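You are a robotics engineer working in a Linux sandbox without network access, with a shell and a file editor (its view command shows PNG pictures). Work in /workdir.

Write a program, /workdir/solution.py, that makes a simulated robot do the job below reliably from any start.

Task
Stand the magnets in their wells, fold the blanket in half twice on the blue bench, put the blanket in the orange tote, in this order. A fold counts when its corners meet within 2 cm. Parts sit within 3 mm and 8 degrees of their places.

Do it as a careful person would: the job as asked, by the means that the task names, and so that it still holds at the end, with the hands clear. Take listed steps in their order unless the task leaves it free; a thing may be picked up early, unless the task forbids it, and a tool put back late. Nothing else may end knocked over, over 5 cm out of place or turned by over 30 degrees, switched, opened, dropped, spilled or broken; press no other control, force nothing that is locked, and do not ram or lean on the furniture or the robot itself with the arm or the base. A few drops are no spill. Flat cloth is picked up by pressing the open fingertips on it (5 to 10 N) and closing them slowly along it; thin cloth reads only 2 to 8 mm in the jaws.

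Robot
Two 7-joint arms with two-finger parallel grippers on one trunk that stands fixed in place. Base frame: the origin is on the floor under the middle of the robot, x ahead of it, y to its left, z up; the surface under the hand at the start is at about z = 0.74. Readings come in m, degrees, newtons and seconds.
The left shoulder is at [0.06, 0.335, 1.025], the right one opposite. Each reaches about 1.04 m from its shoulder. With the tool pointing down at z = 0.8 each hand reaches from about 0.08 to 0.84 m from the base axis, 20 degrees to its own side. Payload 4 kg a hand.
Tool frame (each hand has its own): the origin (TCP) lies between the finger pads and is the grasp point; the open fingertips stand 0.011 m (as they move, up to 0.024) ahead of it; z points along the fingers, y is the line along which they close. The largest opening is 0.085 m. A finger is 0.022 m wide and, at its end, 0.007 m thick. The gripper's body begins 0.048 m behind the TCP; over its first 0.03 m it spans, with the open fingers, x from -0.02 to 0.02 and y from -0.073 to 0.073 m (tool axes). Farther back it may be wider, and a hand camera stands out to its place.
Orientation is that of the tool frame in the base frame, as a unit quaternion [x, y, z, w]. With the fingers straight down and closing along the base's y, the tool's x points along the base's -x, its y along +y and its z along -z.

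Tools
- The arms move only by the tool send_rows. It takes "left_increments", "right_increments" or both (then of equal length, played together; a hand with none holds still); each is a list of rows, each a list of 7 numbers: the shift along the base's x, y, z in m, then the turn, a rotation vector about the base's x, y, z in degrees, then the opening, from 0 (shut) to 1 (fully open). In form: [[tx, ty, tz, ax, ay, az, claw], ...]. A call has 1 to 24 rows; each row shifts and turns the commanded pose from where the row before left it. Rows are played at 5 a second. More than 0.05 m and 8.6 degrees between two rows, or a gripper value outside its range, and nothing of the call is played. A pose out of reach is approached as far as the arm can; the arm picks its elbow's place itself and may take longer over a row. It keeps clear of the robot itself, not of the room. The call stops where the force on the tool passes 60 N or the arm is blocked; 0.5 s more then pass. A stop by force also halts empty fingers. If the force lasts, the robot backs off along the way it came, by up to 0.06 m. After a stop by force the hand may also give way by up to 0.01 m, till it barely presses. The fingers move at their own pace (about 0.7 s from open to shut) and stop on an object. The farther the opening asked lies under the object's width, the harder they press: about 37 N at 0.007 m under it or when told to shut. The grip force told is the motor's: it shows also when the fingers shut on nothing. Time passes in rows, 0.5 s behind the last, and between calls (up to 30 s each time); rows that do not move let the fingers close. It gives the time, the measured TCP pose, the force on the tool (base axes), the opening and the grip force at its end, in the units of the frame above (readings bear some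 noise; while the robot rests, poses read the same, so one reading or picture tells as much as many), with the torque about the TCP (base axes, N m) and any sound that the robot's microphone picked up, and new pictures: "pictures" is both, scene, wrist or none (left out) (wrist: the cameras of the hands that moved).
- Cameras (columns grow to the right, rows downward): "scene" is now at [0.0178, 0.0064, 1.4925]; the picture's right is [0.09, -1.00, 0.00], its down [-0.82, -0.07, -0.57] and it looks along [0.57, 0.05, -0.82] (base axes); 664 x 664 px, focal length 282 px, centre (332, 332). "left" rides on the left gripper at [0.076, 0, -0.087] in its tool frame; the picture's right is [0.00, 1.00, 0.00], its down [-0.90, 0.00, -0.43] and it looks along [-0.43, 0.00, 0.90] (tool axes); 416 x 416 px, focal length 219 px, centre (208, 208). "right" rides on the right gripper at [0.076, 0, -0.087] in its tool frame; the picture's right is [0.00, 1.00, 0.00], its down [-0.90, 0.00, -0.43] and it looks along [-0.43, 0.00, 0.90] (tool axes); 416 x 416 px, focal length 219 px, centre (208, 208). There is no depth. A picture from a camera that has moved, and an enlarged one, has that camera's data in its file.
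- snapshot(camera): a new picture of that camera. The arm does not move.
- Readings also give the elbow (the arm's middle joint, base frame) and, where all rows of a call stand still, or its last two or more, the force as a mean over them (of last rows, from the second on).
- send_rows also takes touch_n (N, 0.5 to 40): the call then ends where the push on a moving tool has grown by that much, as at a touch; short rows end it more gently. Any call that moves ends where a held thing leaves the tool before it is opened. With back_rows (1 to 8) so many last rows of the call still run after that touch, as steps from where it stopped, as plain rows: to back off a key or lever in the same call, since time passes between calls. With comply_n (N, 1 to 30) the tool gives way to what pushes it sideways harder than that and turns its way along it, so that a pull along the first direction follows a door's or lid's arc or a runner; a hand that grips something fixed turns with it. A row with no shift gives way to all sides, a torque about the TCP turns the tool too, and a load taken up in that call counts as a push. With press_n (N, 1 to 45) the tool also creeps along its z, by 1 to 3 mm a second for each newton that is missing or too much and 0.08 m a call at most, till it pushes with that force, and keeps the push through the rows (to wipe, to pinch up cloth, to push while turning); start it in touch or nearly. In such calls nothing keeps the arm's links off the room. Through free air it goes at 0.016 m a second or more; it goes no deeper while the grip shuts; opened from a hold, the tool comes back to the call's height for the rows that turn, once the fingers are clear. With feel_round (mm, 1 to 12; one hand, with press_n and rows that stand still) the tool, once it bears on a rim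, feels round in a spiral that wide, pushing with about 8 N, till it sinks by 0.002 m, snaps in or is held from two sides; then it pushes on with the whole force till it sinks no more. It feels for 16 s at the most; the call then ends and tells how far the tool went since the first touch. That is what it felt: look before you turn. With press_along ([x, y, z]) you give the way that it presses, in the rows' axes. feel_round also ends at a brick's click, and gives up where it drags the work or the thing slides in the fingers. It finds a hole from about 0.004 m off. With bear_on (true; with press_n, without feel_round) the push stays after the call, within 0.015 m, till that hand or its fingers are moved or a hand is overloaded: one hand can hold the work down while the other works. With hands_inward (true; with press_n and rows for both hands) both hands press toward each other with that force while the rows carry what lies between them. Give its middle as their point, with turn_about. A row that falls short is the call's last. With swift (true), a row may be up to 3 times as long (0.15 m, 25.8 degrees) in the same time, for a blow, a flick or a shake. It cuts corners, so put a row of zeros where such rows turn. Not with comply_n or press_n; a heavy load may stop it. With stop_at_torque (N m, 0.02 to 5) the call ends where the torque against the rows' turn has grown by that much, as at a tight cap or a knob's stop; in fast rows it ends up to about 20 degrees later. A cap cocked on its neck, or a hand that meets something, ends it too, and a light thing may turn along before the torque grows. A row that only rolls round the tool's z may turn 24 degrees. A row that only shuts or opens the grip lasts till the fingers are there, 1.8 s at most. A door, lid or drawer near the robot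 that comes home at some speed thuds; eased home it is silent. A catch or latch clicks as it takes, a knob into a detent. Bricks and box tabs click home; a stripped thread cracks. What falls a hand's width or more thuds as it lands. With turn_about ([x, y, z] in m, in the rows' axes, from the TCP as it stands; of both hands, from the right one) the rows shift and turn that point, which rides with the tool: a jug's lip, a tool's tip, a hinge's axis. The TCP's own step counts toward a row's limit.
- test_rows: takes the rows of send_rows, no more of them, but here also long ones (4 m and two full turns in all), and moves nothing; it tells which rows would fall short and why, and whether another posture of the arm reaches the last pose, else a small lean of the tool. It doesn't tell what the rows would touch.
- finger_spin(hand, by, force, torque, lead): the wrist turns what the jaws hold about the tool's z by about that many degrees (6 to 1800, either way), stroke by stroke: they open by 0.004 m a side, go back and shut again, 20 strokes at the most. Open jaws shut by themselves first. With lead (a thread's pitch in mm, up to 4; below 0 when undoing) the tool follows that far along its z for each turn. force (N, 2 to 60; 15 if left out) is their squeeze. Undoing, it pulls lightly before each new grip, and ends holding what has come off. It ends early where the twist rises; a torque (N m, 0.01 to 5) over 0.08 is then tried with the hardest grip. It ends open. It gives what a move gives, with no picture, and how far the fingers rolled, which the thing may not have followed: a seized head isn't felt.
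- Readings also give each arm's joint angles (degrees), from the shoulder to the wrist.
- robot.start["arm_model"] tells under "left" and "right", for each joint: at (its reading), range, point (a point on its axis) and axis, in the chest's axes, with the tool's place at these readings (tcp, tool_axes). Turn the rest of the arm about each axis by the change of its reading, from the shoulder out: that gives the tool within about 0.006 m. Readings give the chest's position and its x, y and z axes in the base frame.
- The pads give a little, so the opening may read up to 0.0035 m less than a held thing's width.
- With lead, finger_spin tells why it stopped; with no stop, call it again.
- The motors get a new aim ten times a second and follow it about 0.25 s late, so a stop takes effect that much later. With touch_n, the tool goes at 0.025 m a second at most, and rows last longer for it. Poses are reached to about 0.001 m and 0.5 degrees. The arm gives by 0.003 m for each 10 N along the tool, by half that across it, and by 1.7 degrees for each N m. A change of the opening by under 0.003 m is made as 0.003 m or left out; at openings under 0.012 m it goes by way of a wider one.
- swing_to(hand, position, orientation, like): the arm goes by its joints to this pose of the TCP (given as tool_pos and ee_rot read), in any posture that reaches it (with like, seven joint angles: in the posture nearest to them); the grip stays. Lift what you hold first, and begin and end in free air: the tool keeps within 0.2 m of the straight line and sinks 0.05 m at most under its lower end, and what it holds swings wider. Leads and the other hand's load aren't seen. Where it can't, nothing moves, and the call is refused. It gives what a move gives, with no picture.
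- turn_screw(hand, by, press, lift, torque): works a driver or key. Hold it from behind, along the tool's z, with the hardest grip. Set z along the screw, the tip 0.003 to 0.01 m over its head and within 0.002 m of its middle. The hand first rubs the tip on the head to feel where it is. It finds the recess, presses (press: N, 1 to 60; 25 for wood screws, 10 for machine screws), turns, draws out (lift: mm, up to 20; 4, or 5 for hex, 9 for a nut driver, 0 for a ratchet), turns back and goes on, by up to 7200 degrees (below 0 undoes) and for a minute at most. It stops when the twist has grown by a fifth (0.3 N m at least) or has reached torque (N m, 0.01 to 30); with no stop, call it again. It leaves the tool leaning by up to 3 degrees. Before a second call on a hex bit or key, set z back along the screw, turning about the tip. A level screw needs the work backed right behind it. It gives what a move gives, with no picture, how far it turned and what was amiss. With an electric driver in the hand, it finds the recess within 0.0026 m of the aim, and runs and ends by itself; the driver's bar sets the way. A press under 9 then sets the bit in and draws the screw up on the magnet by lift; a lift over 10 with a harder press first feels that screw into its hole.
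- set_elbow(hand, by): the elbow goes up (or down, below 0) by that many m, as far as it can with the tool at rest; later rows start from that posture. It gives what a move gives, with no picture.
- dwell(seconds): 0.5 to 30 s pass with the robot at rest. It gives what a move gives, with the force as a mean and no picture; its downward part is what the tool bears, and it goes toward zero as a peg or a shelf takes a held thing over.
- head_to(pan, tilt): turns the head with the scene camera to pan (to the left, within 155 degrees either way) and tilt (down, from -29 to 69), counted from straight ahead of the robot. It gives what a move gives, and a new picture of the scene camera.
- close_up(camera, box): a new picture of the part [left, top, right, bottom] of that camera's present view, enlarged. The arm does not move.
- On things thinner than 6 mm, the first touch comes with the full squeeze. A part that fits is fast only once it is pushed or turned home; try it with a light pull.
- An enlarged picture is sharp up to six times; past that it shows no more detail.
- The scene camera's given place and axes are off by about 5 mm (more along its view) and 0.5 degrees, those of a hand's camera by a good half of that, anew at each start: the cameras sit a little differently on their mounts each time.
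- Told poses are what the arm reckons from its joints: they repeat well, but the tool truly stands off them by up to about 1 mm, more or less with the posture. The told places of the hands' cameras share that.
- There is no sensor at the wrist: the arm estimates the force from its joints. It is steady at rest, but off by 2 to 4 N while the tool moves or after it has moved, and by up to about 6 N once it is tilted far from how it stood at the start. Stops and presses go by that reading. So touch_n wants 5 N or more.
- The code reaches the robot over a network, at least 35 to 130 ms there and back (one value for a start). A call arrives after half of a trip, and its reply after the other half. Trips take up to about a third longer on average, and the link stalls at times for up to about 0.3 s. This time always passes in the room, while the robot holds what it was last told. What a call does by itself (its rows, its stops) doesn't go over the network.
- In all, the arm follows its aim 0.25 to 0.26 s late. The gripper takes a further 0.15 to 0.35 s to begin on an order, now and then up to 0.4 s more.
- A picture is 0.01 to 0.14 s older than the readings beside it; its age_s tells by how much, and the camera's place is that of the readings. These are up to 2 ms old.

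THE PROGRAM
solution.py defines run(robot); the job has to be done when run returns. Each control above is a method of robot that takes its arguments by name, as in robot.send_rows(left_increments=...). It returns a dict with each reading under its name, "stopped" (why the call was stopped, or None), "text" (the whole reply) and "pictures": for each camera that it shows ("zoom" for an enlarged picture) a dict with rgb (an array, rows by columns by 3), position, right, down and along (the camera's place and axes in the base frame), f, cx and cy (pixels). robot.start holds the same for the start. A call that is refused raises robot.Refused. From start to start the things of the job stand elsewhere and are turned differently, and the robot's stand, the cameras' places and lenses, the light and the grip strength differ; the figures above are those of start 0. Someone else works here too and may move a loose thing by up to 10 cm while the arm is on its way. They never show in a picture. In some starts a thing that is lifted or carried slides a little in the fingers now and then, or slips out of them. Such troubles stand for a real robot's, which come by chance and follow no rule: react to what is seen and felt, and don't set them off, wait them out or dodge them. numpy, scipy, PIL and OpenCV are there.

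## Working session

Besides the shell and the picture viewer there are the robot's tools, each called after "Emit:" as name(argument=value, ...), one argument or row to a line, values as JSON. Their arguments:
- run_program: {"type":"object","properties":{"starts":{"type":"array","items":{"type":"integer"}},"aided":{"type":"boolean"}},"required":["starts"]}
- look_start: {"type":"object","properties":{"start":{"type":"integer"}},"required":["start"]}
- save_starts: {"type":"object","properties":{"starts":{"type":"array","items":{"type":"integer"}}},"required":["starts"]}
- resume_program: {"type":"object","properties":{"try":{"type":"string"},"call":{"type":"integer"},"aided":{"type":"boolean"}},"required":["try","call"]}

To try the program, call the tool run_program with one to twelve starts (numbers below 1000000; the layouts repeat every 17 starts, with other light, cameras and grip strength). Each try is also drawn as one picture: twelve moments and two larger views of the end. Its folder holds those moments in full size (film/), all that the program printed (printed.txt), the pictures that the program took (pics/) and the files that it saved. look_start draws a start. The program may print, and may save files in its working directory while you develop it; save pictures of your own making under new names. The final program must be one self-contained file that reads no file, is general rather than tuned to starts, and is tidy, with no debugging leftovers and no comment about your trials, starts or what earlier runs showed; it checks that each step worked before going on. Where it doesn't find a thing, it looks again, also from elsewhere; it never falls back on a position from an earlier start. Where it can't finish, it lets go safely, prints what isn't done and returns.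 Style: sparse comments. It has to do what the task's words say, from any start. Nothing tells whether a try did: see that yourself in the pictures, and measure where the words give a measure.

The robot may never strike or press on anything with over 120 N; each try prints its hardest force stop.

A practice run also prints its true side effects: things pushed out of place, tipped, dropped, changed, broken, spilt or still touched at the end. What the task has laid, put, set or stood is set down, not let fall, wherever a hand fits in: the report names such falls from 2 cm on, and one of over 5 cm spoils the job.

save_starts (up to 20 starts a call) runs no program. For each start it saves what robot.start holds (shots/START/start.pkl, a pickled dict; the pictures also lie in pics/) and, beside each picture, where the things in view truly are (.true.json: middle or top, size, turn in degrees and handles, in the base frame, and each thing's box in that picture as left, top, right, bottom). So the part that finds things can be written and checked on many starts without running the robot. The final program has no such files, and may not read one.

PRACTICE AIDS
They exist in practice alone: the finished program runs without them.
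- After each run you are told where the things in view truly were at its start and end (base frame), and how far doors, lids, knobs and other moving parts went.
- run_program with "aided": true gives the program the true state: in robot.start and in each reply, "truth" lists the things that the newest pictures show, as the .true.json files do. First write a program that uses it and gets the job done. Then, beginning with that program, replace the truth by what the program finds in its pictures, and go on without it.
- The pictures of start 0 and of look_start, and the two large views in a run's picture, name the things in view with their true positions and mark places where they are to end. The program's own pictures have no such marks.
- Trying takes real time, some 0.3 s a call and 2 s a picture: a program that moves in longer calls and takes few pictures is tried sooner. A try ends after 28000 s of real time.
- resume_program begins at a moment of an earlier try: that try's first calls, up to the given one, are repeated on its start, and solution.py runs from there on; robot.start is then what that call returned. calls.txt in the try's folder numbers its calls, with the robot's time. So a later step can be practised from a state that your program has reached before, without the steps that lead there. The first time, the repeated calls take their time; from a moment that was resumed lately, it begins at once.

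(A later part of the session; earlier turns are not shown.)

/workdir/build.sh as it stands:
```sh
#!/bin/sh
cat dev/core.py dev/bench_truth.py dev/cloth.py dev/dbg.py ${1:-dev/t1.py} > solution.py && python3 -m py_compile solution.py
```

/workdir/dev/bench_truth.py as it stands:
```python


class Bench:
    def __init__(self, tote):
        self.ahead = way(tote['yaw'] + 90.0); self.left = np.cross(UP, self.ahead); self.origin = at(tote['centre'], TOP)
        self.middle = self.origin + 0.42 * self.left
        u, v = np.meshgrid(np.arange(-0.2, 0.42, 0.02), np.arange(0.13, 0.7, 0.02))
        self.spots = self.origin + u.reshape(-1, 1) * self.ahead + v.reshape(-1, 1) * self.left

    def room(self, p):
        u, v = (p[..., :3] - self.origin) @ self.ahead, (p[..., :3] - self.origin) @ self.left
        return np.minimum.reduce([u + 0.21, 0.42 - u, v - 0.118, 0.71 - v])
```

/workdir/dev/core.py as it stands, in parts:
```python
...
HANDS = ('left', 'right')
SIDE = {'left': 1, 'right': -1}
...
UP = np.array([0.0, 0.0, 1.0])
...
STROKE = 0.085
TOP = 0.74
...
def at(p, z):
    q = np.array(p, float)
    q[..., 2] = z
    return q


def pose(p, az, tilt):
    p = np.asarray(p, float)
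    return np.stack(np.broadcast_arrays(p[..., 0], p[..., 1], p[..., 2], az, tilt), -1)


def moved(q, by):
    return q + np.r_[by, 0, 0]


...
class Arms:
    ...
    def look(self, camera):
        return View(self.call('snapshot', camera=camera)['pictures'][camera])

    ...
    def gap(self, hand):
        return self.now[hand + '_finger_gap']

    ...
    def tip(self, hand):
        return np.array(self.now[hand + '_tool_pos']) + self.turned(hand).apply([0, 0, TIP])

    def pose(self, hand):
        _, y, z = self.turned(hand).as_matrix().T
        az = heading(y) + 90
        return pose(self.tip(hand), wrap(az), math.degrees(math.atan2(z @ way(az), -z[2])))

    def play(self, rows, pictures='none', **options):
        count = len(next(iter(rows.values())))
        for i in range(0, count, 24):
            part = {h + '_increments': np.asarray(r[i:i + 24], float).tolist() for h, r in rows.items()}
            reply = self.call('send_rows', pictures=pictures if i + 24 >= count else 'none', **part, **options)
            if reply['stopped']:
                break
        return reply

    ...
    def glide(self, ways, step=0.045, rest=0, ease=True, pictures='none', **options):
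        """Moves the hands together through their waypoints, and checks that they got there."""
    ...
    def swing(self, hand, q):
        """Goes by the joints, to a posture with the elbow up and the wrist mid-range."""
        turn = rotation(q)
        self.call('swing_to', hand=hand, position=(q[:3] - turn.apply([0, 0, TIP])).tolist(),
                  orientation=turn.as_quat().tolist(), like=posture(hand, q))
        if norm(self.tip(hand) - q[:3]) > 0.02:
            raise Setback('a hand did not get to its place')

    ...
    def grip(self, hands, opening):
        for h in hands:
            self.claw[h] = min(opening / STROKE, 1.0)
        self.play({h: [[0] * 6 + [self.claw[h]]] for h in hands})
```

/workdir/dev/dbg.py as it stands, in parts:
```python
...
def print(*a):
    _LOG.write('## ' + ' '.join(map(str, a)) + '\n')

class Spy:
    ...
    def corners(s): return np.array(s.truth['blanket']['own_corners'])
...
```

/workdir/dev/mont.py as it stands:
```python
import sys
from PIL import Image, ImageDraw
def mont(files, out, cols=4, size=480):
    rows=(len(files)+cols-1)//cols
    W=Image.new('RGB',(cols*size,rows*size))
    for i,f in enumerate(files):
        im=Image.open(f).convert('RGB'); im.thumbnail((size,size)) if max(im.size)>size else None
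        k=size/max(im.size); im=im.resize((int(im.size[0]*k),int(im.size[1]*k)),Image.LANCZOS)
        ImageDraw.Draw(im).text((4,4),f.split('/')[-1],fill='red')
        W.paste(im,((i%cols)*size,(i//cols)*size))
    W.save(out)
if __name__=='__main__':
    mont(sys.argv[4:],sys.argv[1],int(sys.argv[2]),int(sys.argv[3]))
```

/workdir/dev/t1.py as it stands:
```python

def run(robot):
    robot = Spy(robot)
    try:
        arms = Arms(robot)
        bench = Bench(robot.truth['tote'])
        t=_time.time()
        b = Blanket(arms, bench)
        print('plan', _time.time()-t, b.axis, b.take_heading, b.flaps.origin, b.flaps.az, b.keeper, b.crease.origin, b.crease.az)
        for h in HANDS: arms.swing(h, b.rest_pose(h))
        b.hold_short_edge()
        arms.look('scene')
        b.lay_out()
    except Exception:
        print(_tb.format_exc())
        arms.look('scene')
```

```bash
cd /workdir && cat > dev/sum.sh <<'E'
#!/bin/sh
# usage: sum.sh run-prefix
for d in runs/$1_start*; do echo "== $d"; grep -E '^## |Setback|Error|out of reach' $d/log.txt | grep -v -E '^## (Trace|plan)|raise ' | cut -c1-${2:-200}; done
E
chmod +x dev/sum.sh; dev/sum.sh 007 260
```

```text
== runs/007_start0
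## end [0.725 0.236 1.051]
## length 0.40948215443620706
## end [0.713 0.262 1.048]
## length 0.49188358820865496
## span 0.5393841291890016
## flap [0.655 0.224 0.742] [-0.999  0.036 -0.   ] True
## flap [0.665 0.219 0.742] [-1.    -0.028 -0.   ] True
## flap [0.671 0.21  0.742] [-1.    -0.004 -0.   ] True
## edge 0.3694184908333191
<run_path>.Setback: the hanging blanket is not in view
== runs/007_start1
## end [0.752 0.012 1.041]
## length 0.4106685370721437
## end [0.695 0.024 1.047]
## length 0.4932000000000001
## span 0.5304153448965775
## flap [0.639 0.013 0.742] [-0.986  0.167  0.   ] True
## flap [0.647 0.005 0.742] [-0.988  0.157  0.   ] True
## flap [ 0.654 -0.001  0.742] [-0.987  0.163  0.   ] True
## edge 0.23256773636223937
## end [0.721 0.047 1.038]
## length 0.5341000000000002
## span 0.5603789105430258
## flap [0.725 0.044 0.742] [-0.994  0.107 -0.   ] True
## flap [0.727 0.041 0.742] [-0.994  0.107 -0.   ] True
## edge 0.29538869940768775
## spread {'left': (array([0.578, 0.268, 0.742]), array([-0.707, -0.707,  0.   ]), True), 'right': (array([ 0.591, -0.082,  0.742]), array([-0.689,  0.725, -0.   ]), True)}
== runs/007_start13
## end [0.717 0.176 1.033]
## length 0.5070711039360365
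## span 0.5514501493800518
## flap [0.502 0.096 0.742] [-0.779  0.628  0.   ] False
<run_path>.Setback: the blanket slipped out
== runs/007_start2
## end [0.646 0.132 1.084]
## length 0.4859123255751159
## end [0.678 0.141 1.042]
## length 0.4585844358560278
## end [0.649 0.121 1.032]
## length 0.4836260136277002
## span 0.5362809981311404
## flap [0.619 0.272 0.742] [-0.998 -0.064 -0.   ] True
## flap [0.625 0.263 0.742] [-0.997 -0.079 -0.   ] True
## flap [0.634 0.251 0.742] [-0.999 -0.038  0.   ] True
<run_path>.Setback: the blanket slipped out
== runs/007_start7
## end [0.7   0.031 1.038]
## length 0.48818514083471176
     > right hand out of reach, approached as far as the arm can: row 1 (row 1: joint 5, 7 at its end (1 is at the shoulder); short by 0.007 m and 2.0 degrees)
     > right hand out of reach, approached as far as the arm can: row 5 (row 5: joint 5, 7 at its end (1 is at the shoulder); short by 0.011 m and 1.0 degrees)
<run_path>.Setback: a hand did not get to its place
== runs/007_start9
## end [0.635 0.023 1.042]
## length 0.47829999999999995
## end [0.627 0.003 1.057]
## length 0.4829174257504978
## end [0.613 0.021 1.042]
## length 0.47473437844570676
## span 0.5252545422566647
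## flap [ 0.686 -0.026  0.742] [-0.999  0.05   0.   ] True
## flap [ 0.692 -0.023  0.742] [-0.997  0.074  0.   ] True
## edge 0.26434956874409116
<run_path>.Setback: the blanket slipped out
```

```bash
cd /workdir && grep -E -A2 'take_flap|## (flap|edge)' runs/007_start0/log.txt | grep -v '^--' | sed -e 's/send_rows //; s/<hold_short_edge//; s/<_run_code//; s/real=[0-9]*//; s/ q\[[^]]*\]//g' | cut -c1-190 | head -60; ls runs/007_start0/pics | grep png | tr '\n' ' '
```

```text
[26] carry<take_flap t=92.4   | l [0.514 0.56  0.79 ] F[-1.7, -1.4, -0.8] gap 0.0016 g30.1 | r [0.447 0.031 0.79 ] F[1.6, 3.6, 1.0] gap 0.0028 g6.8
     c [[0.482, 0.544, 0.818], [0.656, 0.37, 0.741], [0.421, 0.008, 0.82], [0.65, 0.233, 0.744]] open 0.34 top 0.839
[27] grip<take_flap t=94.2   | l [0.513 0.561 0.79 ] F[-1.1, 0.8, 0.5] gap 0.0852 g0.0
     c [[0.556, 0.569, 0.757], [0.65, 0.361, 0.741], [0.423, 0.007, 0.819], [0.656, 0.226, 0.744]] open 0.41 top 0.83
[28] take_flap t=96.0   | l [0.514 0.561 0.91 ] F[-1.5, 2.1, -1.4] gap 0.0852 g0.1
[29] swing_to swing<take_flap t=104.4   | l [0.46  0.636 1.06 ] F[-1.5, 1.3, -0.4] gap 0.0852 g0.0
[30] view_from<survey<take_flap t=107.6  left | l [0.625 0.255 0.991] F[-0.6, 0.0, 1.4] gap 0.0852 g0.0
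## flap [0.655 0.224 0.742] [-0.999  0.036 -0.   ] True
[31] pinch<take_flap t=110.0   | l [0.628 0.225 0.748] F[-0.5, 2.0, -1.9] gap 0.0284 g0.0
[32] pinch<take_flap t=113.3   | l [0.63  0.224 0.746] F[-1.4, 2.8, 6.6] gap 0.0 g30.1
     c [[0.559, 0.564, 0.756], [0.657, 0.354, 0.741], [0.422, 0.007, 0.819], [0.657, 0.223, 0.747]] open 0.38 top 0.83
[33] pinch<take_flap t=114.3   | l [0.628 0.225 0.759] F[-0.5, 2.3, -1.5] gap 0.0 g29.9
     c [[0.559, 0.564, 0.756], [0.657, 0.354, 0.741], [0.423, 0.007, 0.819], [0.665, 0.221, 0.744]] open 0.4 top 0.83
[34] view_from<survey<take_flap t=116.8  left | l [0.626 0.256 0.991] F[-0.2, 3.3, -0.7] gap 0.0852 g0.1
## flap [0.665 0.219 0.742] [-1.    -0.028 -0.   ] True
[35] pinch<take_flap t=119.2   | l [0.628 0.218 0.747] F[-0.9, 2.3, -0.8] gap 0.0364 g0.0
[36] pinch<take_flap t=127.2   | l [0.63  0.217 0.746] F[-1.9, 0.8, 7.3] gap 0.0012 g0.6
     c [[0.566, 0.558, 0.755], [0.664, 0.349, 0.741], [0.423, 0.007, 0.819], [0.664, 0.221, 0.752]] open 0.38 top 0.83
[37] pinch<take_flap t=128.5   | l [0.628 0.218 0.762] F[-0.5, 0.6, -0.5] gap 0.0 g29.4
     c [[0.566, 0.558, 0.756], [0.664, 0.349, 0.741], [0.423, 0.007, 0.819], [0.672, 0.212, 0.744]] open 0.4 top 0.83
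[38] view_from<survey<take_flap t=131.0  left | l [0.626 0.256 0.99 ] F[-1.8, 1.8, -2.1] gap 0.0848 g0.1
## flap [0.671 0.21  0.742] [-1.    -0.004 -0.   ] True
[39] pinch<take_flap t=133.4   | l [0.625 0.21  0.748] F[-0.1, 1.7, -2.0] gap 0.0436 g0.1
[40] pinch<take_flap t=141.4   | l [0.627 0.21  0.746] F[0.2, 3.6, 7.4] gap 0.0012 g1.6
     c [[0.581, 0.55, 0.755], [0.676, 0.338, 0.741], [0.422, 0.007, 0.819], [0.661, 0.21, 0.767]] open 0.37 top 0.83
[41] pinch<take_flap t=142.2   | l [0.624 0.21  0.76 ] F[-1.1, 1.2, -0.5] gap 0.0008 g0.0
     c [[0.581, 0.55, 0.755], [0.675, 0.338, 0.741], [0.423, 0.007, 0.819], [0.683, 0.202, 0.745]] open 0.41 top 0.83
[42] hold_short_edge<_run_module_as_main t=144.1   | l [0.624 0.21  0.88 ] F[-0.5, 1.2, -0.1] gap 0.0008 g0.2 | r [0.447 0.029 0.911] F[1.7, -0.6, -1.0] gap 0.0024 g5.2
## edge 0.3694184908333191
[45] grip<leave_to t=152.2   | r [0.711 0.03  1.289] F[0.5, -0.6, 0.7] gap 0.0852 g0.1
     c [[0.751, 0.11, 0.741], [0.805, 0.073, 0.741], [0.606, 0.165, 0.742], [0.717, -0.035, 0.745]] open 0.16 top 0.834
000_left.png 000_right.png 000_scene.png 005_left.png 014_right.png 016_right.png 017_right.png 030_left.png 031_left.png 044_left.png 049_left.png 055_left.png 069_right.png 071_right.png 073_right.png 075_right.png 078_right.png 080_scene.png 
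```

```bash
cd /workdir && ls runs/007_start1/pics | grep png | tr '\n' ' '; python3 dev/mont.py v/a.png 4 416 runs/007_start0/pics/{044_left,049_left,055_left}.png $(ls runs/007_start1/pics/*.png | tail -5) $(ls runs/007_start13/pics/*.png | tail -2) $(ls runs/007_start9/pics/*left.png | tail -1) $(ls runs/007_start2/pics/*left.png | tail -1)
```

```text
000_left.png 000_right.png 000_scene.png 005_right.png 014_left.png 016_left.png 018_left.png 019_left.png 031_right.png 032_right.png 045_left.png 050_left.png 056_left.png 071_right.png 073_right.png 074_right.png 084_left.png 089_left.png 097_scene.png 098_left.png 098_right.png 101_left.png 101_right.png 101_scene.png 
```

View /workdir/v/a.png

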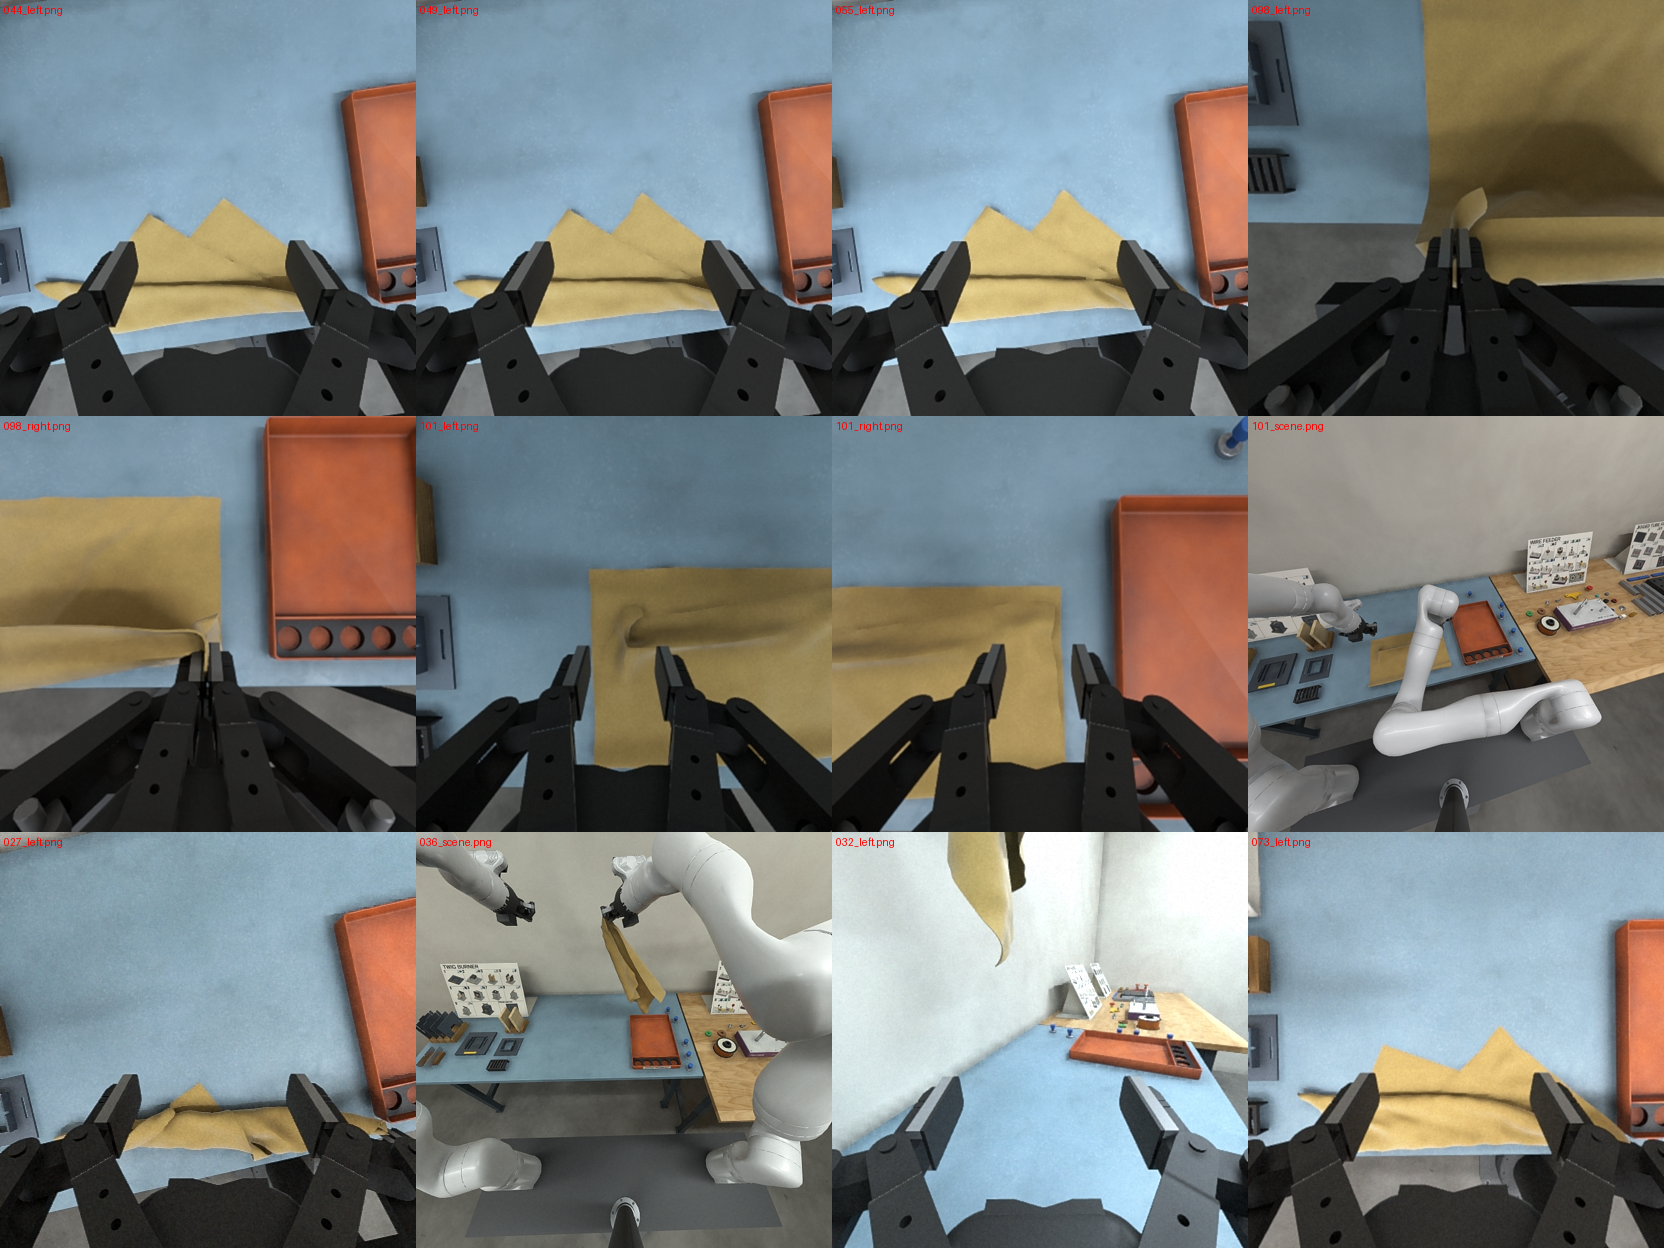

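```bash
cd /workdir && tail -3 runs/007_start1/calls.txt | cut -c1-150; cat > dev/e4.py <<'E'

def run(robot):
    robot = Spy(robot)
    arms = Arms(robot)
    arms.look('scene')
    idx = {'left': 1, 'right': 0}
    for h in HANDS:
        arms.claw[h] = 0.5
        c = robot.corners()[idx[h]]
        arms.swing(h, pose(at(c, 0.9), 0, 10))
    arms.look('scene')
    # opening, tilt, turn, a, s, force, rows
    T = [(.06,0,0,.02,.04,7,6),(.06,25,0,.015,.04,7,6),(.04,0,0,.016,.03,7,5),(.04,25,0,.012,.03,7,5),
         (.05,0,0,.02,.015,7,5),(.05,25,0,.015,.015,7,5),(.03,0,0,.016,.025,7,4),(.04,0,0,.016,.03,4,5),(.04,0,0,.016,.03,11,5),
         (.04,0,0,.016,.03,7,1),(.085,25,0,.02,.05,7,6),(.05,10,0,.016,.035,7,5)]
    for k,(op,tilt,turn,a,s,F,n) in enumerate(T):
        try:
            c0 = robot.corners().copy()
            Q = {h: pose(at(c0[idx[h]],TOP) + np.array([-a, -SIDE[h]*s, 0]), turn*SIDE[h], tilt) for h in HANDS}
            for h in HANDS: arms.claw[h] = op/STROKE
            arms.glide({h: [moved(Q[h], 0.05*UP), moved(Q[h], 0.008*UP)] for h in HANDS})
            gaps = np.r_[op, op, np.linspace(op, 0.013, n+1)[1:], 0, 0]
            rows = np.c_[np.zeros((len(gaps), 6)), gaps / STROKE]
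            t0 = arms.now['time']
            r = arms.play({h: rows for h in HANDS}, press_n=F, press_along=[0,0,-1], pictures='wrist')
            for h in HANDS: arms.claw[h] = 0
            g1 = {h: (arms.gap(h), r[h+'_grasp_force'], round(arms.tip(h)[2],4)) for h in HANDS}
            dt = arms.now['time']-t0
            r = arms.glide({h: [moved(Q[h], 0.06*UP)] for h in HANDS}, rest=3)
            c1 = robot.corners().copy()
            g2 = {h: (arms.gap(h), r[h+'_grasp_force'], c1[idx[h]]-arms.tip(h)) for h in HANDS}
            arms.glide({h: [moved(Q[h], 0.008*UP)] for h in HANDS})
            arms.grip(HANDS, op)
            arms.glide({h: [moved(Q[h], 0.05*UP)] for h in HANDS})
            c2 = robot.corners().copy()
            for h in HANDS: print('T', k, T[k], h[0], 'dt %.1f'%dt, g1[h], g2[h], 'moved', c2[idx[h]]-c0[idx[h]])
        except Exception:
            print(_tb.format_exc())
    arms.look('scene')
E
./build.sh dev/e4.py
```

```text
75 229.4 s send_rows
76 230.7 s send_rows
77 232.5 s send_rows
```

Emit:
resume_program(
  try="007_start1",
  call=77,
  aided=true,
)

```text
start 1: the program ran to its end; ended at 447 s after 74 calls; force stops 0; side effects: none; picture: runs/008_start1/film.png
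truly, at the start (base frame, m): magnet middle [0.575, -0.422, 0.757], turned 58.0 degrees; magnet middle [0.352, -0.42, 0.757], turned 84.0 degrees; magnet middle [0.464, -0.437, 0.757], turned -59.0 degrees; magnet middle [0.646, -0.451, 0.757], turned -143.0 degrees; magnet middle [0.78, -0.303, 0.757], turned -150.0 degrees; blanket middle [0.621, 0.149, 0.76], its own corners [[0.463, 0.176, 0.741], [0.582, 0.106, 0.741], [0.682, 0.225, 0.746], [0.626, 0.102, 0.741]], 23% lying open; blue bench top [0.625, 0.234, 0.74], turned 90.0 degrees; orange tote top [0.548, -0.265, 0.744], turned -90.0 degrees; spool washer middle [0.56, -0.585, 0.745], turned -90.0 degrees; small wire spool middle [0.45, -0.628, 0.769], turned -90.0 degrees; tote middle [0.52, -0.265, 0.756], turned -90.0 degrees; brake disc middle [0.56, -0.66, 0.745], turned -90.0 degrees; brake spring middle [0.61, -0.725, 0.75], turned -90.0 degrees; wing nut middle [0.61, -0.795, 0.75], turned -90.0 degrees
truly, at the end (base frame, m): magnet middle [0.78, -0.303, 0.757], turned -150.0 degrees; blanket middle [0.6, 0.056, 0.746], its own corners [[0.716, -0.044, 0.741], [0.741, 0.187, 0.742], [0.699, 0.228, 0.748], [0.686, -0.049, 0.742]], 43% lying open; blue bench top [0.625, 0.234, 0.74], turned 90.0 degrees; orange tote top [0.548, -0.265, 0.744], turned -90.0 degrees; tote middle [0.52, -0.265, 0.756], turned -90.0 degrees; firebrick liner middle [0.64, 0.474, 0.803], turned -90.0 degrees; liner comb middle [0.64, 0.5, 0.752], turned -90.0 degrees; firebrick liner middle [0.64, 0.526, 0.803], turned -90.0 degrees; flue top middle [0.5, 0.497, 0.75], turned -90.0 degrees
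```

```bash
cd /workdir; grep '^## ' runs/008_start1/log.txt | sed -e 's/np.float64//g; s/array//g' | cut -c1-200; grep -m3 -E '^     >' runs/008_start1/log.txt; grep -E 'real=' runs/008_start1/log.txt | tail -1 | cut -c1-100
```

```text
## T 0 (0.06, 0, 0, 0.02, 0.04, 7, 6) l dt 9.9 (0.0027, 7.0, (0.7418)) (0.0027, 6.2, ([ 0.021,  0.008, -0.017])) moved [ 0.015  0.008 -0.001]
## T 0 (0.06, 0, 0, 0.02, 0.04, 7, 6) r dt 9.9 (0.0041, 6.2, (0.7426)) (0.002, 30.5, ([ 0.048, -0.01 , -0.055])) moved [0.026 0.026 0.   ]
## T 1 (0.06, 25, 0, 0.015, 0.04, 7, 6) l dt 10.8 (0.0037, 31.2, (0.7461)) (0.0031, 30.4, ([ 0.013,  0.015, -0.019])) moved [0.01  0.002 0.001]
## T 1 (0.06, 25, 0, 0.015, 0.04, 7, 6) r dt 10.8 (0.0031, 11.0, (0.7466)) (0.0031, 11.3, ([ 0.018,  0.001, -0.003])) moved [0.014 0.011 0.   ]
## T 2 (0.04, 0, 0, 0.016, 0.03, 7, 5) l dt 12.8 (0.0041, 30.8, (0.7425)) (0.0044, 30.7, ([ 0.015,  0.008, -0.019])) moved [ 0.011  0.002 -0.001]
## T 2 (0.04, 0, 0, 0.016, 0.03, 7, 5) r dt 12.8 (0.0037, 5.0, (0.7418)) (0.0037, 6.0, ([ 0.02 , -0.017,  0.001])) moved [0.013 0.009 0.   ]
## Traceback (most recent call last):
## T 4 (0.05, 0, 0, 0.02, 0.015, 7, 5) l dt 8.7 (0.0017, 30.7, (0.7423)) (0.0017, 31.1, ([ 0.048, -0.011, -0.052])) moved [ 0.028 -0.023  0.001]
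## T 4 (0.05, 0, 0, 0.02, 0.015, 7, 5) r dt 8.7 (0.0027, 10.1, (0.7418)) (0.0027, 10.1, ([ 0.012, -0.007, -0.031])) moved [ 0.012 -0.023  0.   ]
## Traceback (most recent call last):
## Traceback (most recent call last):
## T 7 (0.04, 0, 0, 0.016, 0.03, 4, 5) l dt 7.6 (0.0, 23.1, (0.7417)) (0.0, 23.3, ([ 0.017,  0.031, -0.056])) moved [ 0.     0.004 -0.002]
## T 7 (0.04, 0, 0, 0.016, 0.03, 4, 5) r dt 7.6 (0.0027, 2.5, (0.7442)) (0.002, 31.1, ([ 0.031, -0.046, -0.058])) moved [ 0.01  -0.036 -0.013]
## T 8 (0.04, 0, 0, 0.016, 0.03, 11, 5) l dt 8.7 (0.0044, 7.2, (0.7427)) (0.002, 30.2, ([ 0.047, -0.004, -0.049])) moved [ 0.029 -0.032 -0.001]
## T 8 (0.04, 0, 0, 0.016, 0.03, 11, 5) r dt 8.7 (0.0037, 4.9, (0.7416)) (0.0031, 3.4, ([ 0.016, -0.001, -0.017])) moved [0.005 0.011 0.009]
## T 9 (0.04, 0, 0, 0.016, 0.03, 7, 1) l dt 3.5 (0.0, 24.9, (0.7414)) (0.0, 25.0, ([ 0.031, -0.002, -0.054])) moved [ 0.011 -0.026  0.001]
## T 9 (0.04, 0, 0, 0.016, 0.03, 7, 1) r dt 3.5 (0.0037, 30.6, (0.7433)) (0.0037, 30.7, ([ 0.001, -0.028, -0.039])) moved [-0.003 -0.031 -0.009]
## T 10 (0.085, 25, 0, 0.02, 0.05, 7, 6) l dt 10.0 (0.0071, 13.3, (0.747)) (0.0, 20.7, ([ 0.04 ,  0.005, -0.049])) moved [ 0.017 -0.022  0.   ]
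## T 10 (0.085, 25, 0, 0.02, 0.05, 7, 6) r dt 10.0 (0.0065, 8.6, (0.7465)) (0.0054, 6.0, ([ 0.032, -0.008, -0.014])) moved [0.023 0.012 0.   ]
## T 11 (0.05, 10, 0, 0.016, 0.035, 7, 5) l dt 10.3 (0.0027, 12.7, (0.7432)) (0.0027, 12.3, ([ 0.014,  0.003, -0.02 ])) moved [0.012 0.002 0.   ]
## T 11 (0.05, 10, 0, 0.016, 0.035, 7, 5) r dt 10.3 (0.0041, 10.3, (0.7436)) (0.0041, 11.4, ([ 0.016, -0.008, -0.025])) moved [0.012 0.026 0.   ]
     > left hand out of reach, approached as far as the arm can: row 1 (row 1: the arm can't take that pose from this posture; short by 0.0 m and 3.0 degrees)
     > right hand out of reach, approached as far as the arm can: row 1 (row 1: the arm can't take that pose from this posture; short by 0.0 m and 3.0 degrees)
     > stopped in row 4 (left hand): the held thing left the tool; the commanded pose is now the measured one
[74] snapshot look<_run_code<_run_module_as_main t=None real=673 scene
```

```bash
cd /workdir && ls runs/008_start1/pics | grep png | tr '\n' ' '; python3 dev/mont.py v/a.png 6 300 $(ls runs/008_start1/pics/*_left.png | tail -12) $(ls runs/008_start1/pics/*_right.png | tail -12); sed -n 8,32p runs/008_start1/log.txt | sed -e 's/send_rows //; s/_run_code<_run_module_as_main//; s/real=[0-9]*//; s/ q\[[^]]*\]//g' | cut -c1-220
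```

```text
103_left.png 103_right.png 103_scene.png 104_scene.png 107_scene.png 109_left.png 109_right.png 116_left.png 116_right.png 123_left.png 123_right.png 130_left.png 130_right.png 137_left.png 137_right.png 144_left.png 144_right.png 151_left.png 151_right.png 154_left.png 154_right.png 161_left.png 161_right.png 168_left.png 168_right.png 174_left.png 174_right.png 181_left.png 181_right.png 187_scene.png      c [[0.595, -0.072, 0.741], [0.594, 0.248, 0.741], [0.562, 0.219, 0.753], [0.574, -0.057, 0.742]] open 0.48 top 0.77
[7]  t=258.9   | l [0.569 0.231 0.796] F[1.2, -0.2, -0.1] gap 0.0027 g6.2 | r [ 0.575 -0.047  0.796] F[-1.6, 0.7, -1.5] gap 0.002 g30.5
     c [[0.623, -0.057, 0.741], [0.59, 0.239, 0.779], [0.56, 0.219, 0.808], [0.577, -0.053, 0.78]] open 0.47 top 0.814
[8]  t=260.4   | l [0.572 0.23  0.748] F[0.8, 0.1, 1.9] gap 0.0027 g6.6 | r [ 0.576 -0.047  0.748] F[-2.2, 0.1, 2.5] gap 0.002 g30.6
     c [[0.622, -0.06, 0.741], [0.593, 0.248, 0.741], [0.563, 0.218, 0.759], [0.576, -0.062, 0.743]] open 0.48 top 0.774
[9] grip< t=262.0   | l [0.572 0.23  0.748] F[0.6, 0.1, 1.9] gap 0.0595 g0.0 | r [ 0.576 -0.046  0.748] F[-2.1, 0.1, 2.4] gap 0.0609 g0.1
     c [[0.622, -0.06, 0.741], [0.606, 0.272, 0.743], [0.559, 0.194, 0.781], [0.582, -0.075, 0.741]] open 0.51 top 0.781
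[10]  t=262.7   | l [0.571 0.23  0.79 ] F[0.8, 0.5, 1.6] gap 0.0595 g0.1 | r [ 0.576 -0.046  0.791] F[-0.2, -0.7, 0.1] gap 0.0605 g0.0
     c [[0.622, -0.06, 0.741], [0.606, 0.278, 0.743], [0.59, 0.24, 0.755], [0.582, -0.075, 0.741]] open 0.51 top 0.76
## T 0 (0.06, 0, 0, 0.02, 0.04, 7, 6) l dt 9.9 (0.0027, 7.0, np.float64(0.7418)) (0.0027, 6.2, array([ 0.021,  0.008, -0.017])) moved [ 0.015  0.008 -0.001]
## T 0 (0.06, 0, 0, 0.02, 0.04, 7, 6) r dt 9.9 (0.0041, 6.2, np.float64(0.7426)) (0.002, 30.5, array([ 0.048, -0.01 , -0.055])) moved [0.026 0.026 0.   ]
[11]  t=264.9   | l [0.591 0.238 0.748] F[1.4, 0.4, 0.9] gap 0.0595 g0.1 | r [ 0.607 -0.02   0.748] F[-2.1, -1.0, 1.2] gap 0.0609 g0.0
[12]  t=275.7  right+left | l [0.593 0.237 0.746] F[2.0, 0.2, 7.5] gap 0.0037 g31.2 | r [ 0.608 -0.016  0.747] F[-1.7, 3.1, 6.3] gap 0.0031 g11.0
     c [[0.627, -0.018, 0.744], [0.607, 0.257, 0.741], [0.584, 0.239, 0.752], [0.597, -0.054, 0.741]] open 0.47 top 0.766
[13]  t=277.8   | l [0.589 0.237 0.796] F[1.0, -4.5, -1.2] gap 0.0031 g30.4 | r [ 0.605 -0.021  0.795] F[-0.3, 3.2, -3.1] gap 0.0031 g11.3
     c [[0.623, -0.02, 0.792], [0.602, 0.252, 0.777], [0.58, 0.238, 0.802], [0.602, -0.056, 0.783]] open 0.44 top 0.815
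[14]  t=279.4   | l [0.592 0.238 0.749] F[1.7, -3.9, 0.9] gap 0.0031 g30.9 | r [ 0.608 -0.02   0.749] F[-2.2, 3.8, 1.1] gap 0.0031 g11.3
     c [[0.626, -0.019, 0.746], [0.606, 0.257, 0.741], [0.583, 0.239, 0.755], [0.602, -0.056, 0.744]] open 0.47 top 0.768
[15] grip< t=281.8   | l [0.591 0.237 0.748] F[2.3, 0.8, 0.1] gap 0.0605 g0.0 | r [ 0.608 -0.019  0.749] F[-3.1, 1.0, -1.1] gap 0.0605 g0.0
     c [[0.636, -0.048, 0.741], [0.616, 0.28, 0.744], [0.6, 0.255, 0.747], [0.591, -0.072, 0.741]] open 0.5 top 0.762
[16]  t=282.7   | l [0.592 0.241 0.79 ] F[1.2, 0.7, -1.7] gap 0.0609 g0.0 | r [ 0.607 -0.024  0.789] F[-0.1, 0.2, -1.0] gap 0.0605 g0.1
     c [[0.636, -0.049, 0.741], [0.616, 0.28, 0.744], [0.6, 0.255, 0.747], [0.596, -0.074, 0.741]] open 0.51 top 0.762
## T 1 (0.06, 25, 0, 0.015, 0.04, 7, 6) l dt 10.8 (0.0037, 31.2, np.float64(0.7461)) (0.0031, 30.4, array([ 0.013,  0.015, -0.019])) moved [0.01  0.002 0.001]
## T 1 (0.06, 25, 0, 0.015, 0.04, 7, 6) r dt 10.8 (0.0031, 11.0, np.float64(0.7466)) (0.0031, 11.3, array([ 0.018,  0.001, -0.003])) moved [0.014 0.011 0.   ]
[17]  t=284.8   | l [0.6   0.25  0.747] F[0.4, 0.3, 1.9] gap 0.0405 g0.0 | r [ 0.62  -0.02   0.747] F[-1.0, -0.3, 3.2] gap 0.0405 g0.0
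```

View /workdir/v/a.png

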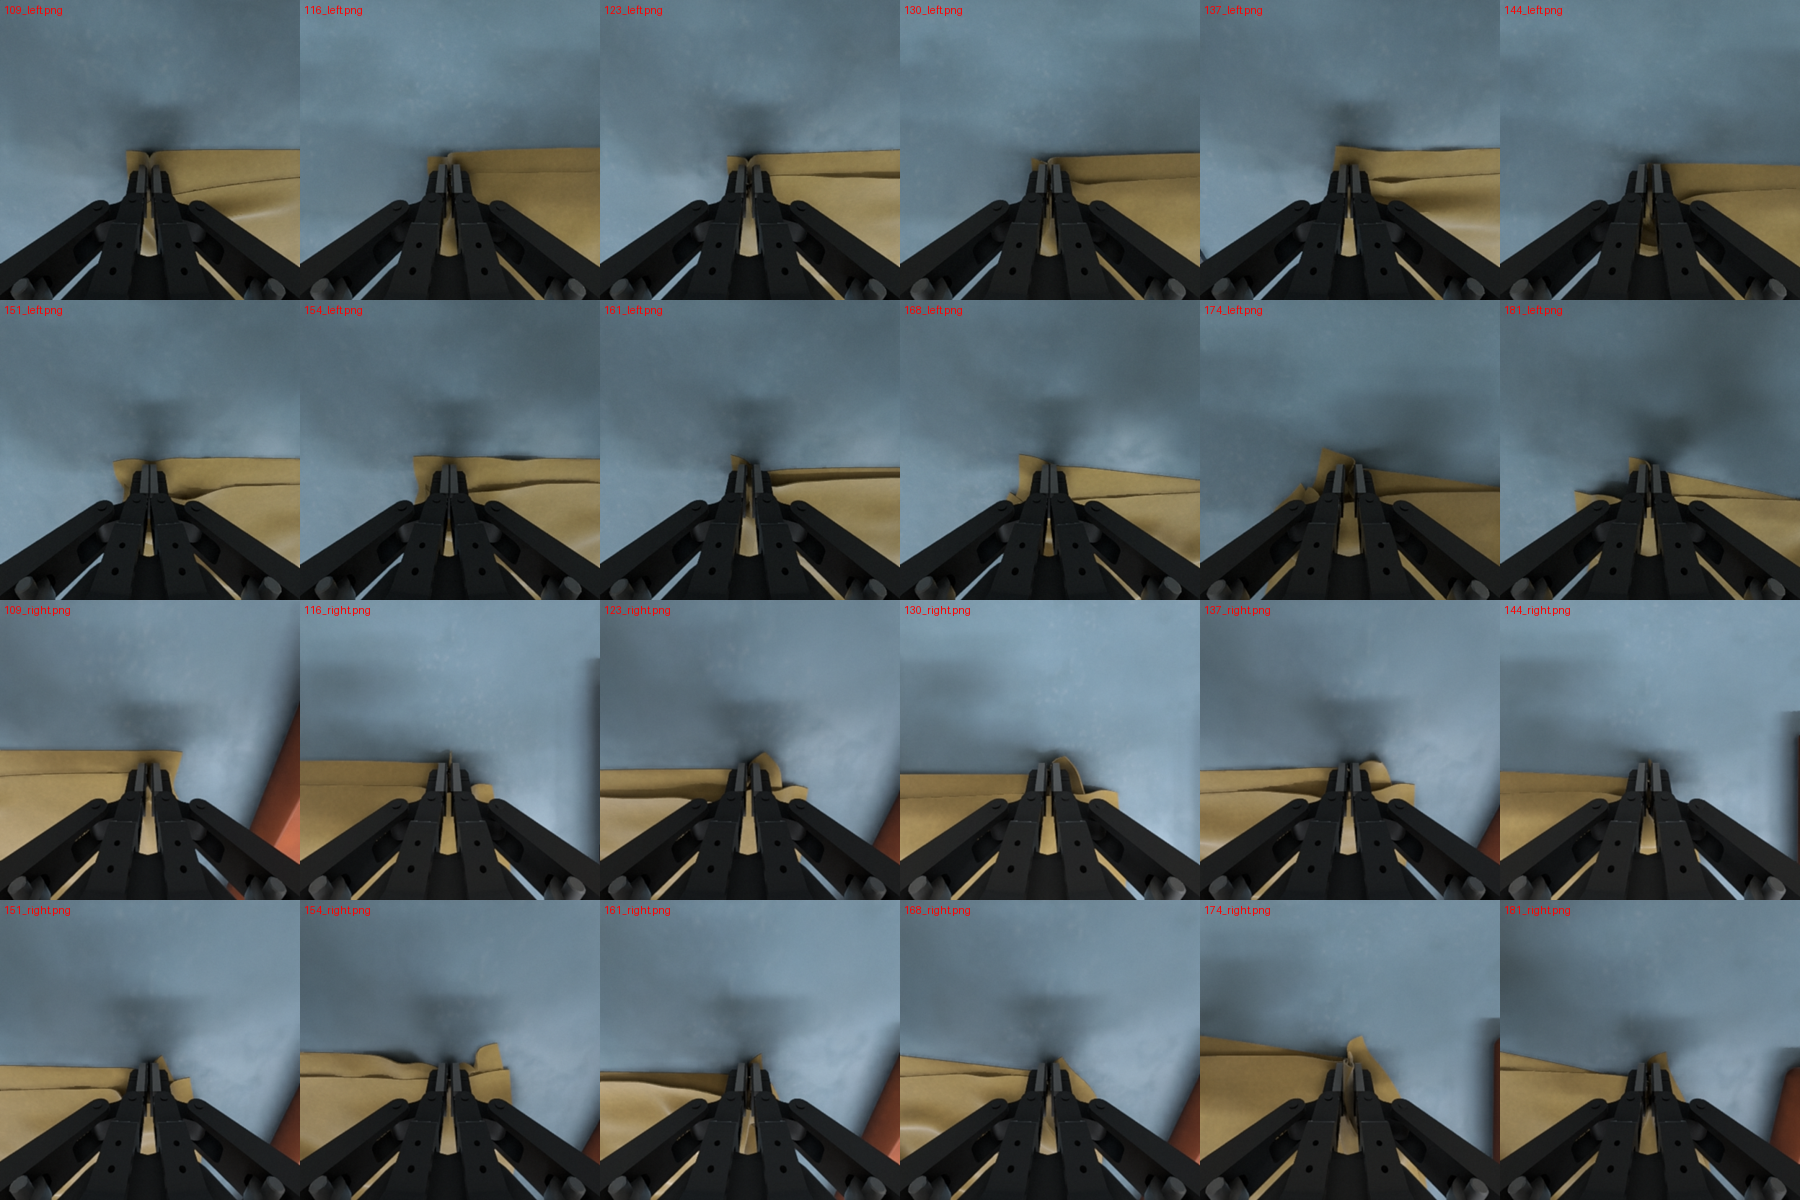

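```bash
cd /workdir && cat > dev/e5.py <<'E'

def squeeze(arms, Q, op, F, shift, n=12):
    for h in Q: arms.claw[h] = op/STROKE
    arms.glide({h: [moved(Q[h], 0.04*UP), moved(Q[h], 0.008*UP)] for h in Q})
    arms.play({h: [[0]*6+[op/STROKE]]*3 for h in Q}, press_n=F, press_along=[0,0,-1], bear_on=True)
    gaps = np.r_[np.linspace(op, 0.0, n+1)[1:], 0, 0, 0, 0, 0]
    rows = {}
    for h in Q:
        r = np.c_[np.zeros((len(gaps), 6)), gaps / STROKE]
        r[:, 5] = 0.001
        r[2:n+2, :3] = shift[h] / n
        rows[h] = r
    r = arms.play(rows, press_n=F, press_along=[0,0,-1], pictures='wrist')
    for h in Q: arms.claw[h] = 0
    return r

def run(robot):
    robot = Spy(robot)
    arms = Arms(robot)
    arms.look('scene')
    K = KKK
    c = robot.corners()
    for h, p in (('left', c[1]), ('right', c[0])):
        arms.claw[h] = 0.5
        arms.swing(h, pose(at(p, 0.84), 0 if K != 1 else -90*SIDE[h], 10))
    edge = {'left': 0.266, 'right': -0.079}; x = {'left': 0.51, 'right': 0.55}
    z = {h: np.zeros(3) for h in HANDS}
    inw = {h: np.array([0, -SIDE[h], 0.]) for h in HANDS}
    P = lambda h, dx, s: np.array([x[h]+dx, edge[h]-SIDE[h]*s, TOP])
    if K == 0: r = squeeze(arms, {h: pose(P(h,0,0.04), 0, 10) for h in HANDS}, 0.06, 8, z)
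    if K == 1: r = squeeze(arms, {h: pose(P(h,-0.02,0.022), -90*SIDE[h], 10) for h in HANDS}, 0.06, 8, z)
    if K == 2: r = squeeze(arms, {h: pose(P(h,0,0.02), 0, 10) for h in HANDS}, 0.065, 8, {h: 0.03*inw[h] for h in HANDS})
    if K == 3: r = squeeze(arms, {h: pose(P(h,0,0.025), 0, 10) for h in HANDS}, 0.075, 8, z)
    print('closed', {h: (arms.gap(h), r[h+'_grasp_force']) for h in HANDS}, robot.corners().tolist())
    r = arms.play({h: [[0,0,0.025,0,0,0,0]]*4+[[0]*7]*2 for h in HANDS}, pictures='both')
    print('lifted', {h: (arms.gap(h), r[h+'_grasp_force'], arms.tip(h)) for h in HANDS}, robot.corners().tolist())
E
cat > var.sh <<'E'
#!/bin/sh
sed "s/KKK/$2/" $1 > /tmp/var.py && ./build.sh /tmp/var.py; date
E
chmod +x var.sh; ./var.sh dev/e5.py 0
```

```text
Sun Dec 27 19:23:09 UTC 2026
```

Emit:
resume_program(
  try="007_start1",
  call=77,
  aided=true,
)

```text
start 1: the program ran to its end; ended at 260 s after 7 calls; force stops 0; side effects: spark blanket is still touched; picture: runs/009_start1/film.png
truly, at the start (base frame, m): magnet middle [0.575, -0.422, 0.757], turned 58.0 degrees; magnet middle [0.352, -0.42, 0.757], turned 84.0 degrees; magnet middle [0.464, -0.437, 0.757], turned -59.0 degrees; magnet middle [0.646, -0.451, 0.757], turned -143.0 degrees; magnet middle [0.78, -0.303, 0.757], turned -150.0 degrees; blanket middle [0.621, 0.149, 0.76], its own corners [[0.463, 0.176, 0.741], [0.582, 0.106, 0.741], [0.682, 0.225, 0.746], [0.626, 0.102, 0.741]], 23% lying open; blue bench top [0.625, 0.234, 0.74], turned 90.0 degrees; orange tote top [0.548, -0.265, 0.744], turned -90.0 degrees; spool washer middle [0.56, -0.585, 0.745], turned -90.0 degrees; small wire spool middle [0.45, -0.628, 0.769], turned -90.0 degrees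; tote middle [0.52, -0.265, 0.756], turned -90.0 degrees; brake disc middle [0.56, -0.66, 0.745], turned -90.0 degrees; brake spring middle [0.61, -0.725, 0.75], turned -90.0 degrees; wing nut middle [0.61, -0.795, 0.75], turned -90.0 degrees
truly, at the end (base frame, m): magnet middle [0.575, -0.422, 0.757], turned 58.0 degrees; magnet middle [0.352, -0.42, 0.757], turned 84.0 degrees; magnet middle [0.464, -0.437, 0.757], turned -59.0 degrees; magnet middle [0.646, -0.451, 0.757], turned -143.0 degrees; magnet middle [0.78, -0.303, 0.757], turned -150.0 degrees; blanket middle [0.496, 0.075, 0.784], its own corners [[0.595, -0.048, 0.805], [0.644, 0.191, 0.743], [0.542, 0.207, 0.868], [0.576, -0.043, 0.822]], 39% lying open; blue bench top [0.625, 0.234, 0.74], turned 90.0 degrees; orange tote top [0.548, -0.265, 0.744], turned -90.0 degrees; tote middle [0.52, -0.265, 0.756], turned -90.0 degrees; firebrick liner middle [0.64, 0.474, 0.803], turned -90.0 degrees; flue top middle [0.5, 0.497, 0.75], turned -90.0 degrees; fire grate middle [0.38, 0.5, 0.752], turned 0.0 degrees; liner comb middle [0.64, 0.5, 0.752], turned -90.0 degrees; firebrick liner middle [0.64, 0.526, 0.803], turned -90.0 degrees
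```

```bash
cd /workdir && ./var.sh dev/e5.py 1
```

```text
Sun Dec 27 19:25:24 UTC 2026
```

Emit:
resume_program(
  try="007_start1",
  call=77,
  aided=true,
)

```text
start 1: the program ran to its end; ended at 266 s after 7 calls; force stops 0; side effects: spark blanket is still touched; picture: runs/010_start1/film.png
truly, at the start (base frame, m): magnet middle [0.575, -0.422, 0.757], turned 58.0 degrees; magnet middle [0.352, -0.42, 0.757], turned 84.0 degrees; magnet middle [0.464, -0.437, 0.757], turned -59.0 degrees; magnet middle [0.646, -0.451, 0.757], turned -143.0 degrees; magnet middle [0.78, -0.303, 0.757], turned -150.0 degrees; blanket middle [0.621, 0.149, 0.76], its own corners [[0.463, 0.176, 0.741], [0.582, 0.106, 0.741], [0.682, 0.225, 0.746], [0.626, 0.102, 0.741]], 23% lying open; blue bench top [0.625, 0.234, 0.74], turned 90.0 degrees; orange tote top [0.548, -0.265, 0.744], turned -90.0 degrees; spool washer middle [0.56, -0.585, 0.745], turned -90.0 degrees; small wire spool middle [0.45, -0.628, 0.769], turned -90.0 degrees; tote middle [0.52, -0.265, 0.756], turned -90.0 degrees; brake disc middle [0.56, -0.66, 0.745], turned -90.0 degrees; brake spring middle [0.61, -0.725, 0.75], turned -90.0 degrees; wing nut middle [0.61, -0.795, 0.75], turned -90.0 degrees
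truly, at the end (base frame, m): magnet middle [0.575, -0.422, 0.757], turned 58.0 degrees; magnet middle [0.352, -0.42, 0.757], turned 84.0 degrees; magnet middle [0.464, -0.437, 0.757], turned -59.0 degrees; magnet middle [0.646, -0.451, 0.757], turned -143.0 degrees; magnet middle [0.78, -0.303, 0.757], turned -150.0 degrees; blanket middle [0.496, 0.091, 0.795], its own corners [[0.535, -0.09, 0.788], [0.481, 0.262, 0.754], [0.513, 0.249, 0.805], [0.547, -0.073, 0.831]], 21% lying open; blue bench top [0.625, 0.234, 0.74], turned 90.0 degrees; orange tote top [0.548, -0.265, 0.744], turned -90.0 degrees; tote middle [0.52, -0.265, 0.756], turned -90.0 degrees; flue top middle [0.5, 0.497, 0.75], turned -90.0 degrees; firebrick liner middle [0.64, 0.474, 0.803], turned -90.0 degrees; fire grate middle [0.38, 0.5, 0.752], turned 0.0 degrees; liner comb middle [0.64, 0.5, 0.752], turned -90.0 degrees; firebrick liner middle [0.64, 0.526, 0.803], turned -90.0 degrees; burner foot plate middle [0.525, 0.675, 0.746], turned -90.0 degrees
```

```bash
cd /workdir && ./var.sh dev/e5.py 2
```

```text
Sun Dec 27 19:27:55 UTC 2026
```

Emit:
resume_program(
  try="007_start1",
  call=77,
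  aided=true,
)

```text
start 1: the program ran to its end; ended at 252 s after 7 calls; force stops 0; side effects: spark blanket is still touched; picture: runs/011_start1/film.png
truly, at the start (base frame, m): magnet middle [0.575, -0.422, 0.757], turned 58.0 degrees; magnet middle [0.352, -0.42, 0.757], turned 84.0 degrees; magnet middle [0.464, -0.437, 0.757], turned -59.0 degrees; magnet middle [0.646, -0.451, 0.757], turned -143.0 degrees; magnet middle [0.78, -0.303, 0.757], turned -150.0 degrees; blanket middle [0.621, 0.149, 0.76], its own corners [[0.463, 0.176, 0.741], [0.582, 0.106, 0.741], [0.682, 0.225, 0.746], [0.626, 0.102, 0.741]], 23% lying open; blue bench top [0.625, 0.234, 0.74], turned 90.0 degrees; orange tote top [0.548, -0.265, 0.744], turned -90.0 degrees; spool washer middle [0.56, -0.585, 0.745], turned -90.0 degrees; small wire spool middle [0.45, -0.628, 0.769], turned -90.0 degrees; tote middle [0.52, -0.265, 0.756], turned -90.0 degrees; brake disc middle [0.56, -0.66, 0.745], turned -90.0 degrees; brake spring middle [0.61, -0.725, 0.75], turned -90.0 degrees; wing nut middle [0.61, -0.795, 0.75], turned -90.0 degrees
truly, at the end (base frame, m): magnet middle [0.575, -0.422, 0.757], turned 58.0 degrees; magnet middle [0.352, -0.42, 0.757], turned 84.0 degrees; magnet middle [0.646, -0.451, 0.757], turned -143.0 degrees; magnet middle [0.78, -0.303, 0.757], turned -150.0 degrees; blanket middle [0.493, 0.09, 0.793], its own corners [[0.584, -0.052, 0.83], [0.559, 0.255, 0.813], [0.562, 0.215, 0.849], [0.574, -0.039, 0.852]], 34% lying open; blue bench top [0.625, 0.234, 0.74], turned 90.0 degrees; orange tote top [0.548, -0.265, 0.744], turned -90.0 degrees; tote middle [0.52, -0.265, 0.756], turned -90.0 degrees; firebrick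 liner middle [0.64, 0.474, 0.803], turned -90.0 degrees; flue top middle [0.5, 0.497, 0.75], turned -90.0 degrees; fire grate middle [0.38, 0.5, 0.752], turned 0.0 degrees; liner comb middle [0.64, 0.5, 0.752], turned -90.0 degrees; firebrick liner middle [0.64, 0.526, 0.803], turned -90.0 degrees
```

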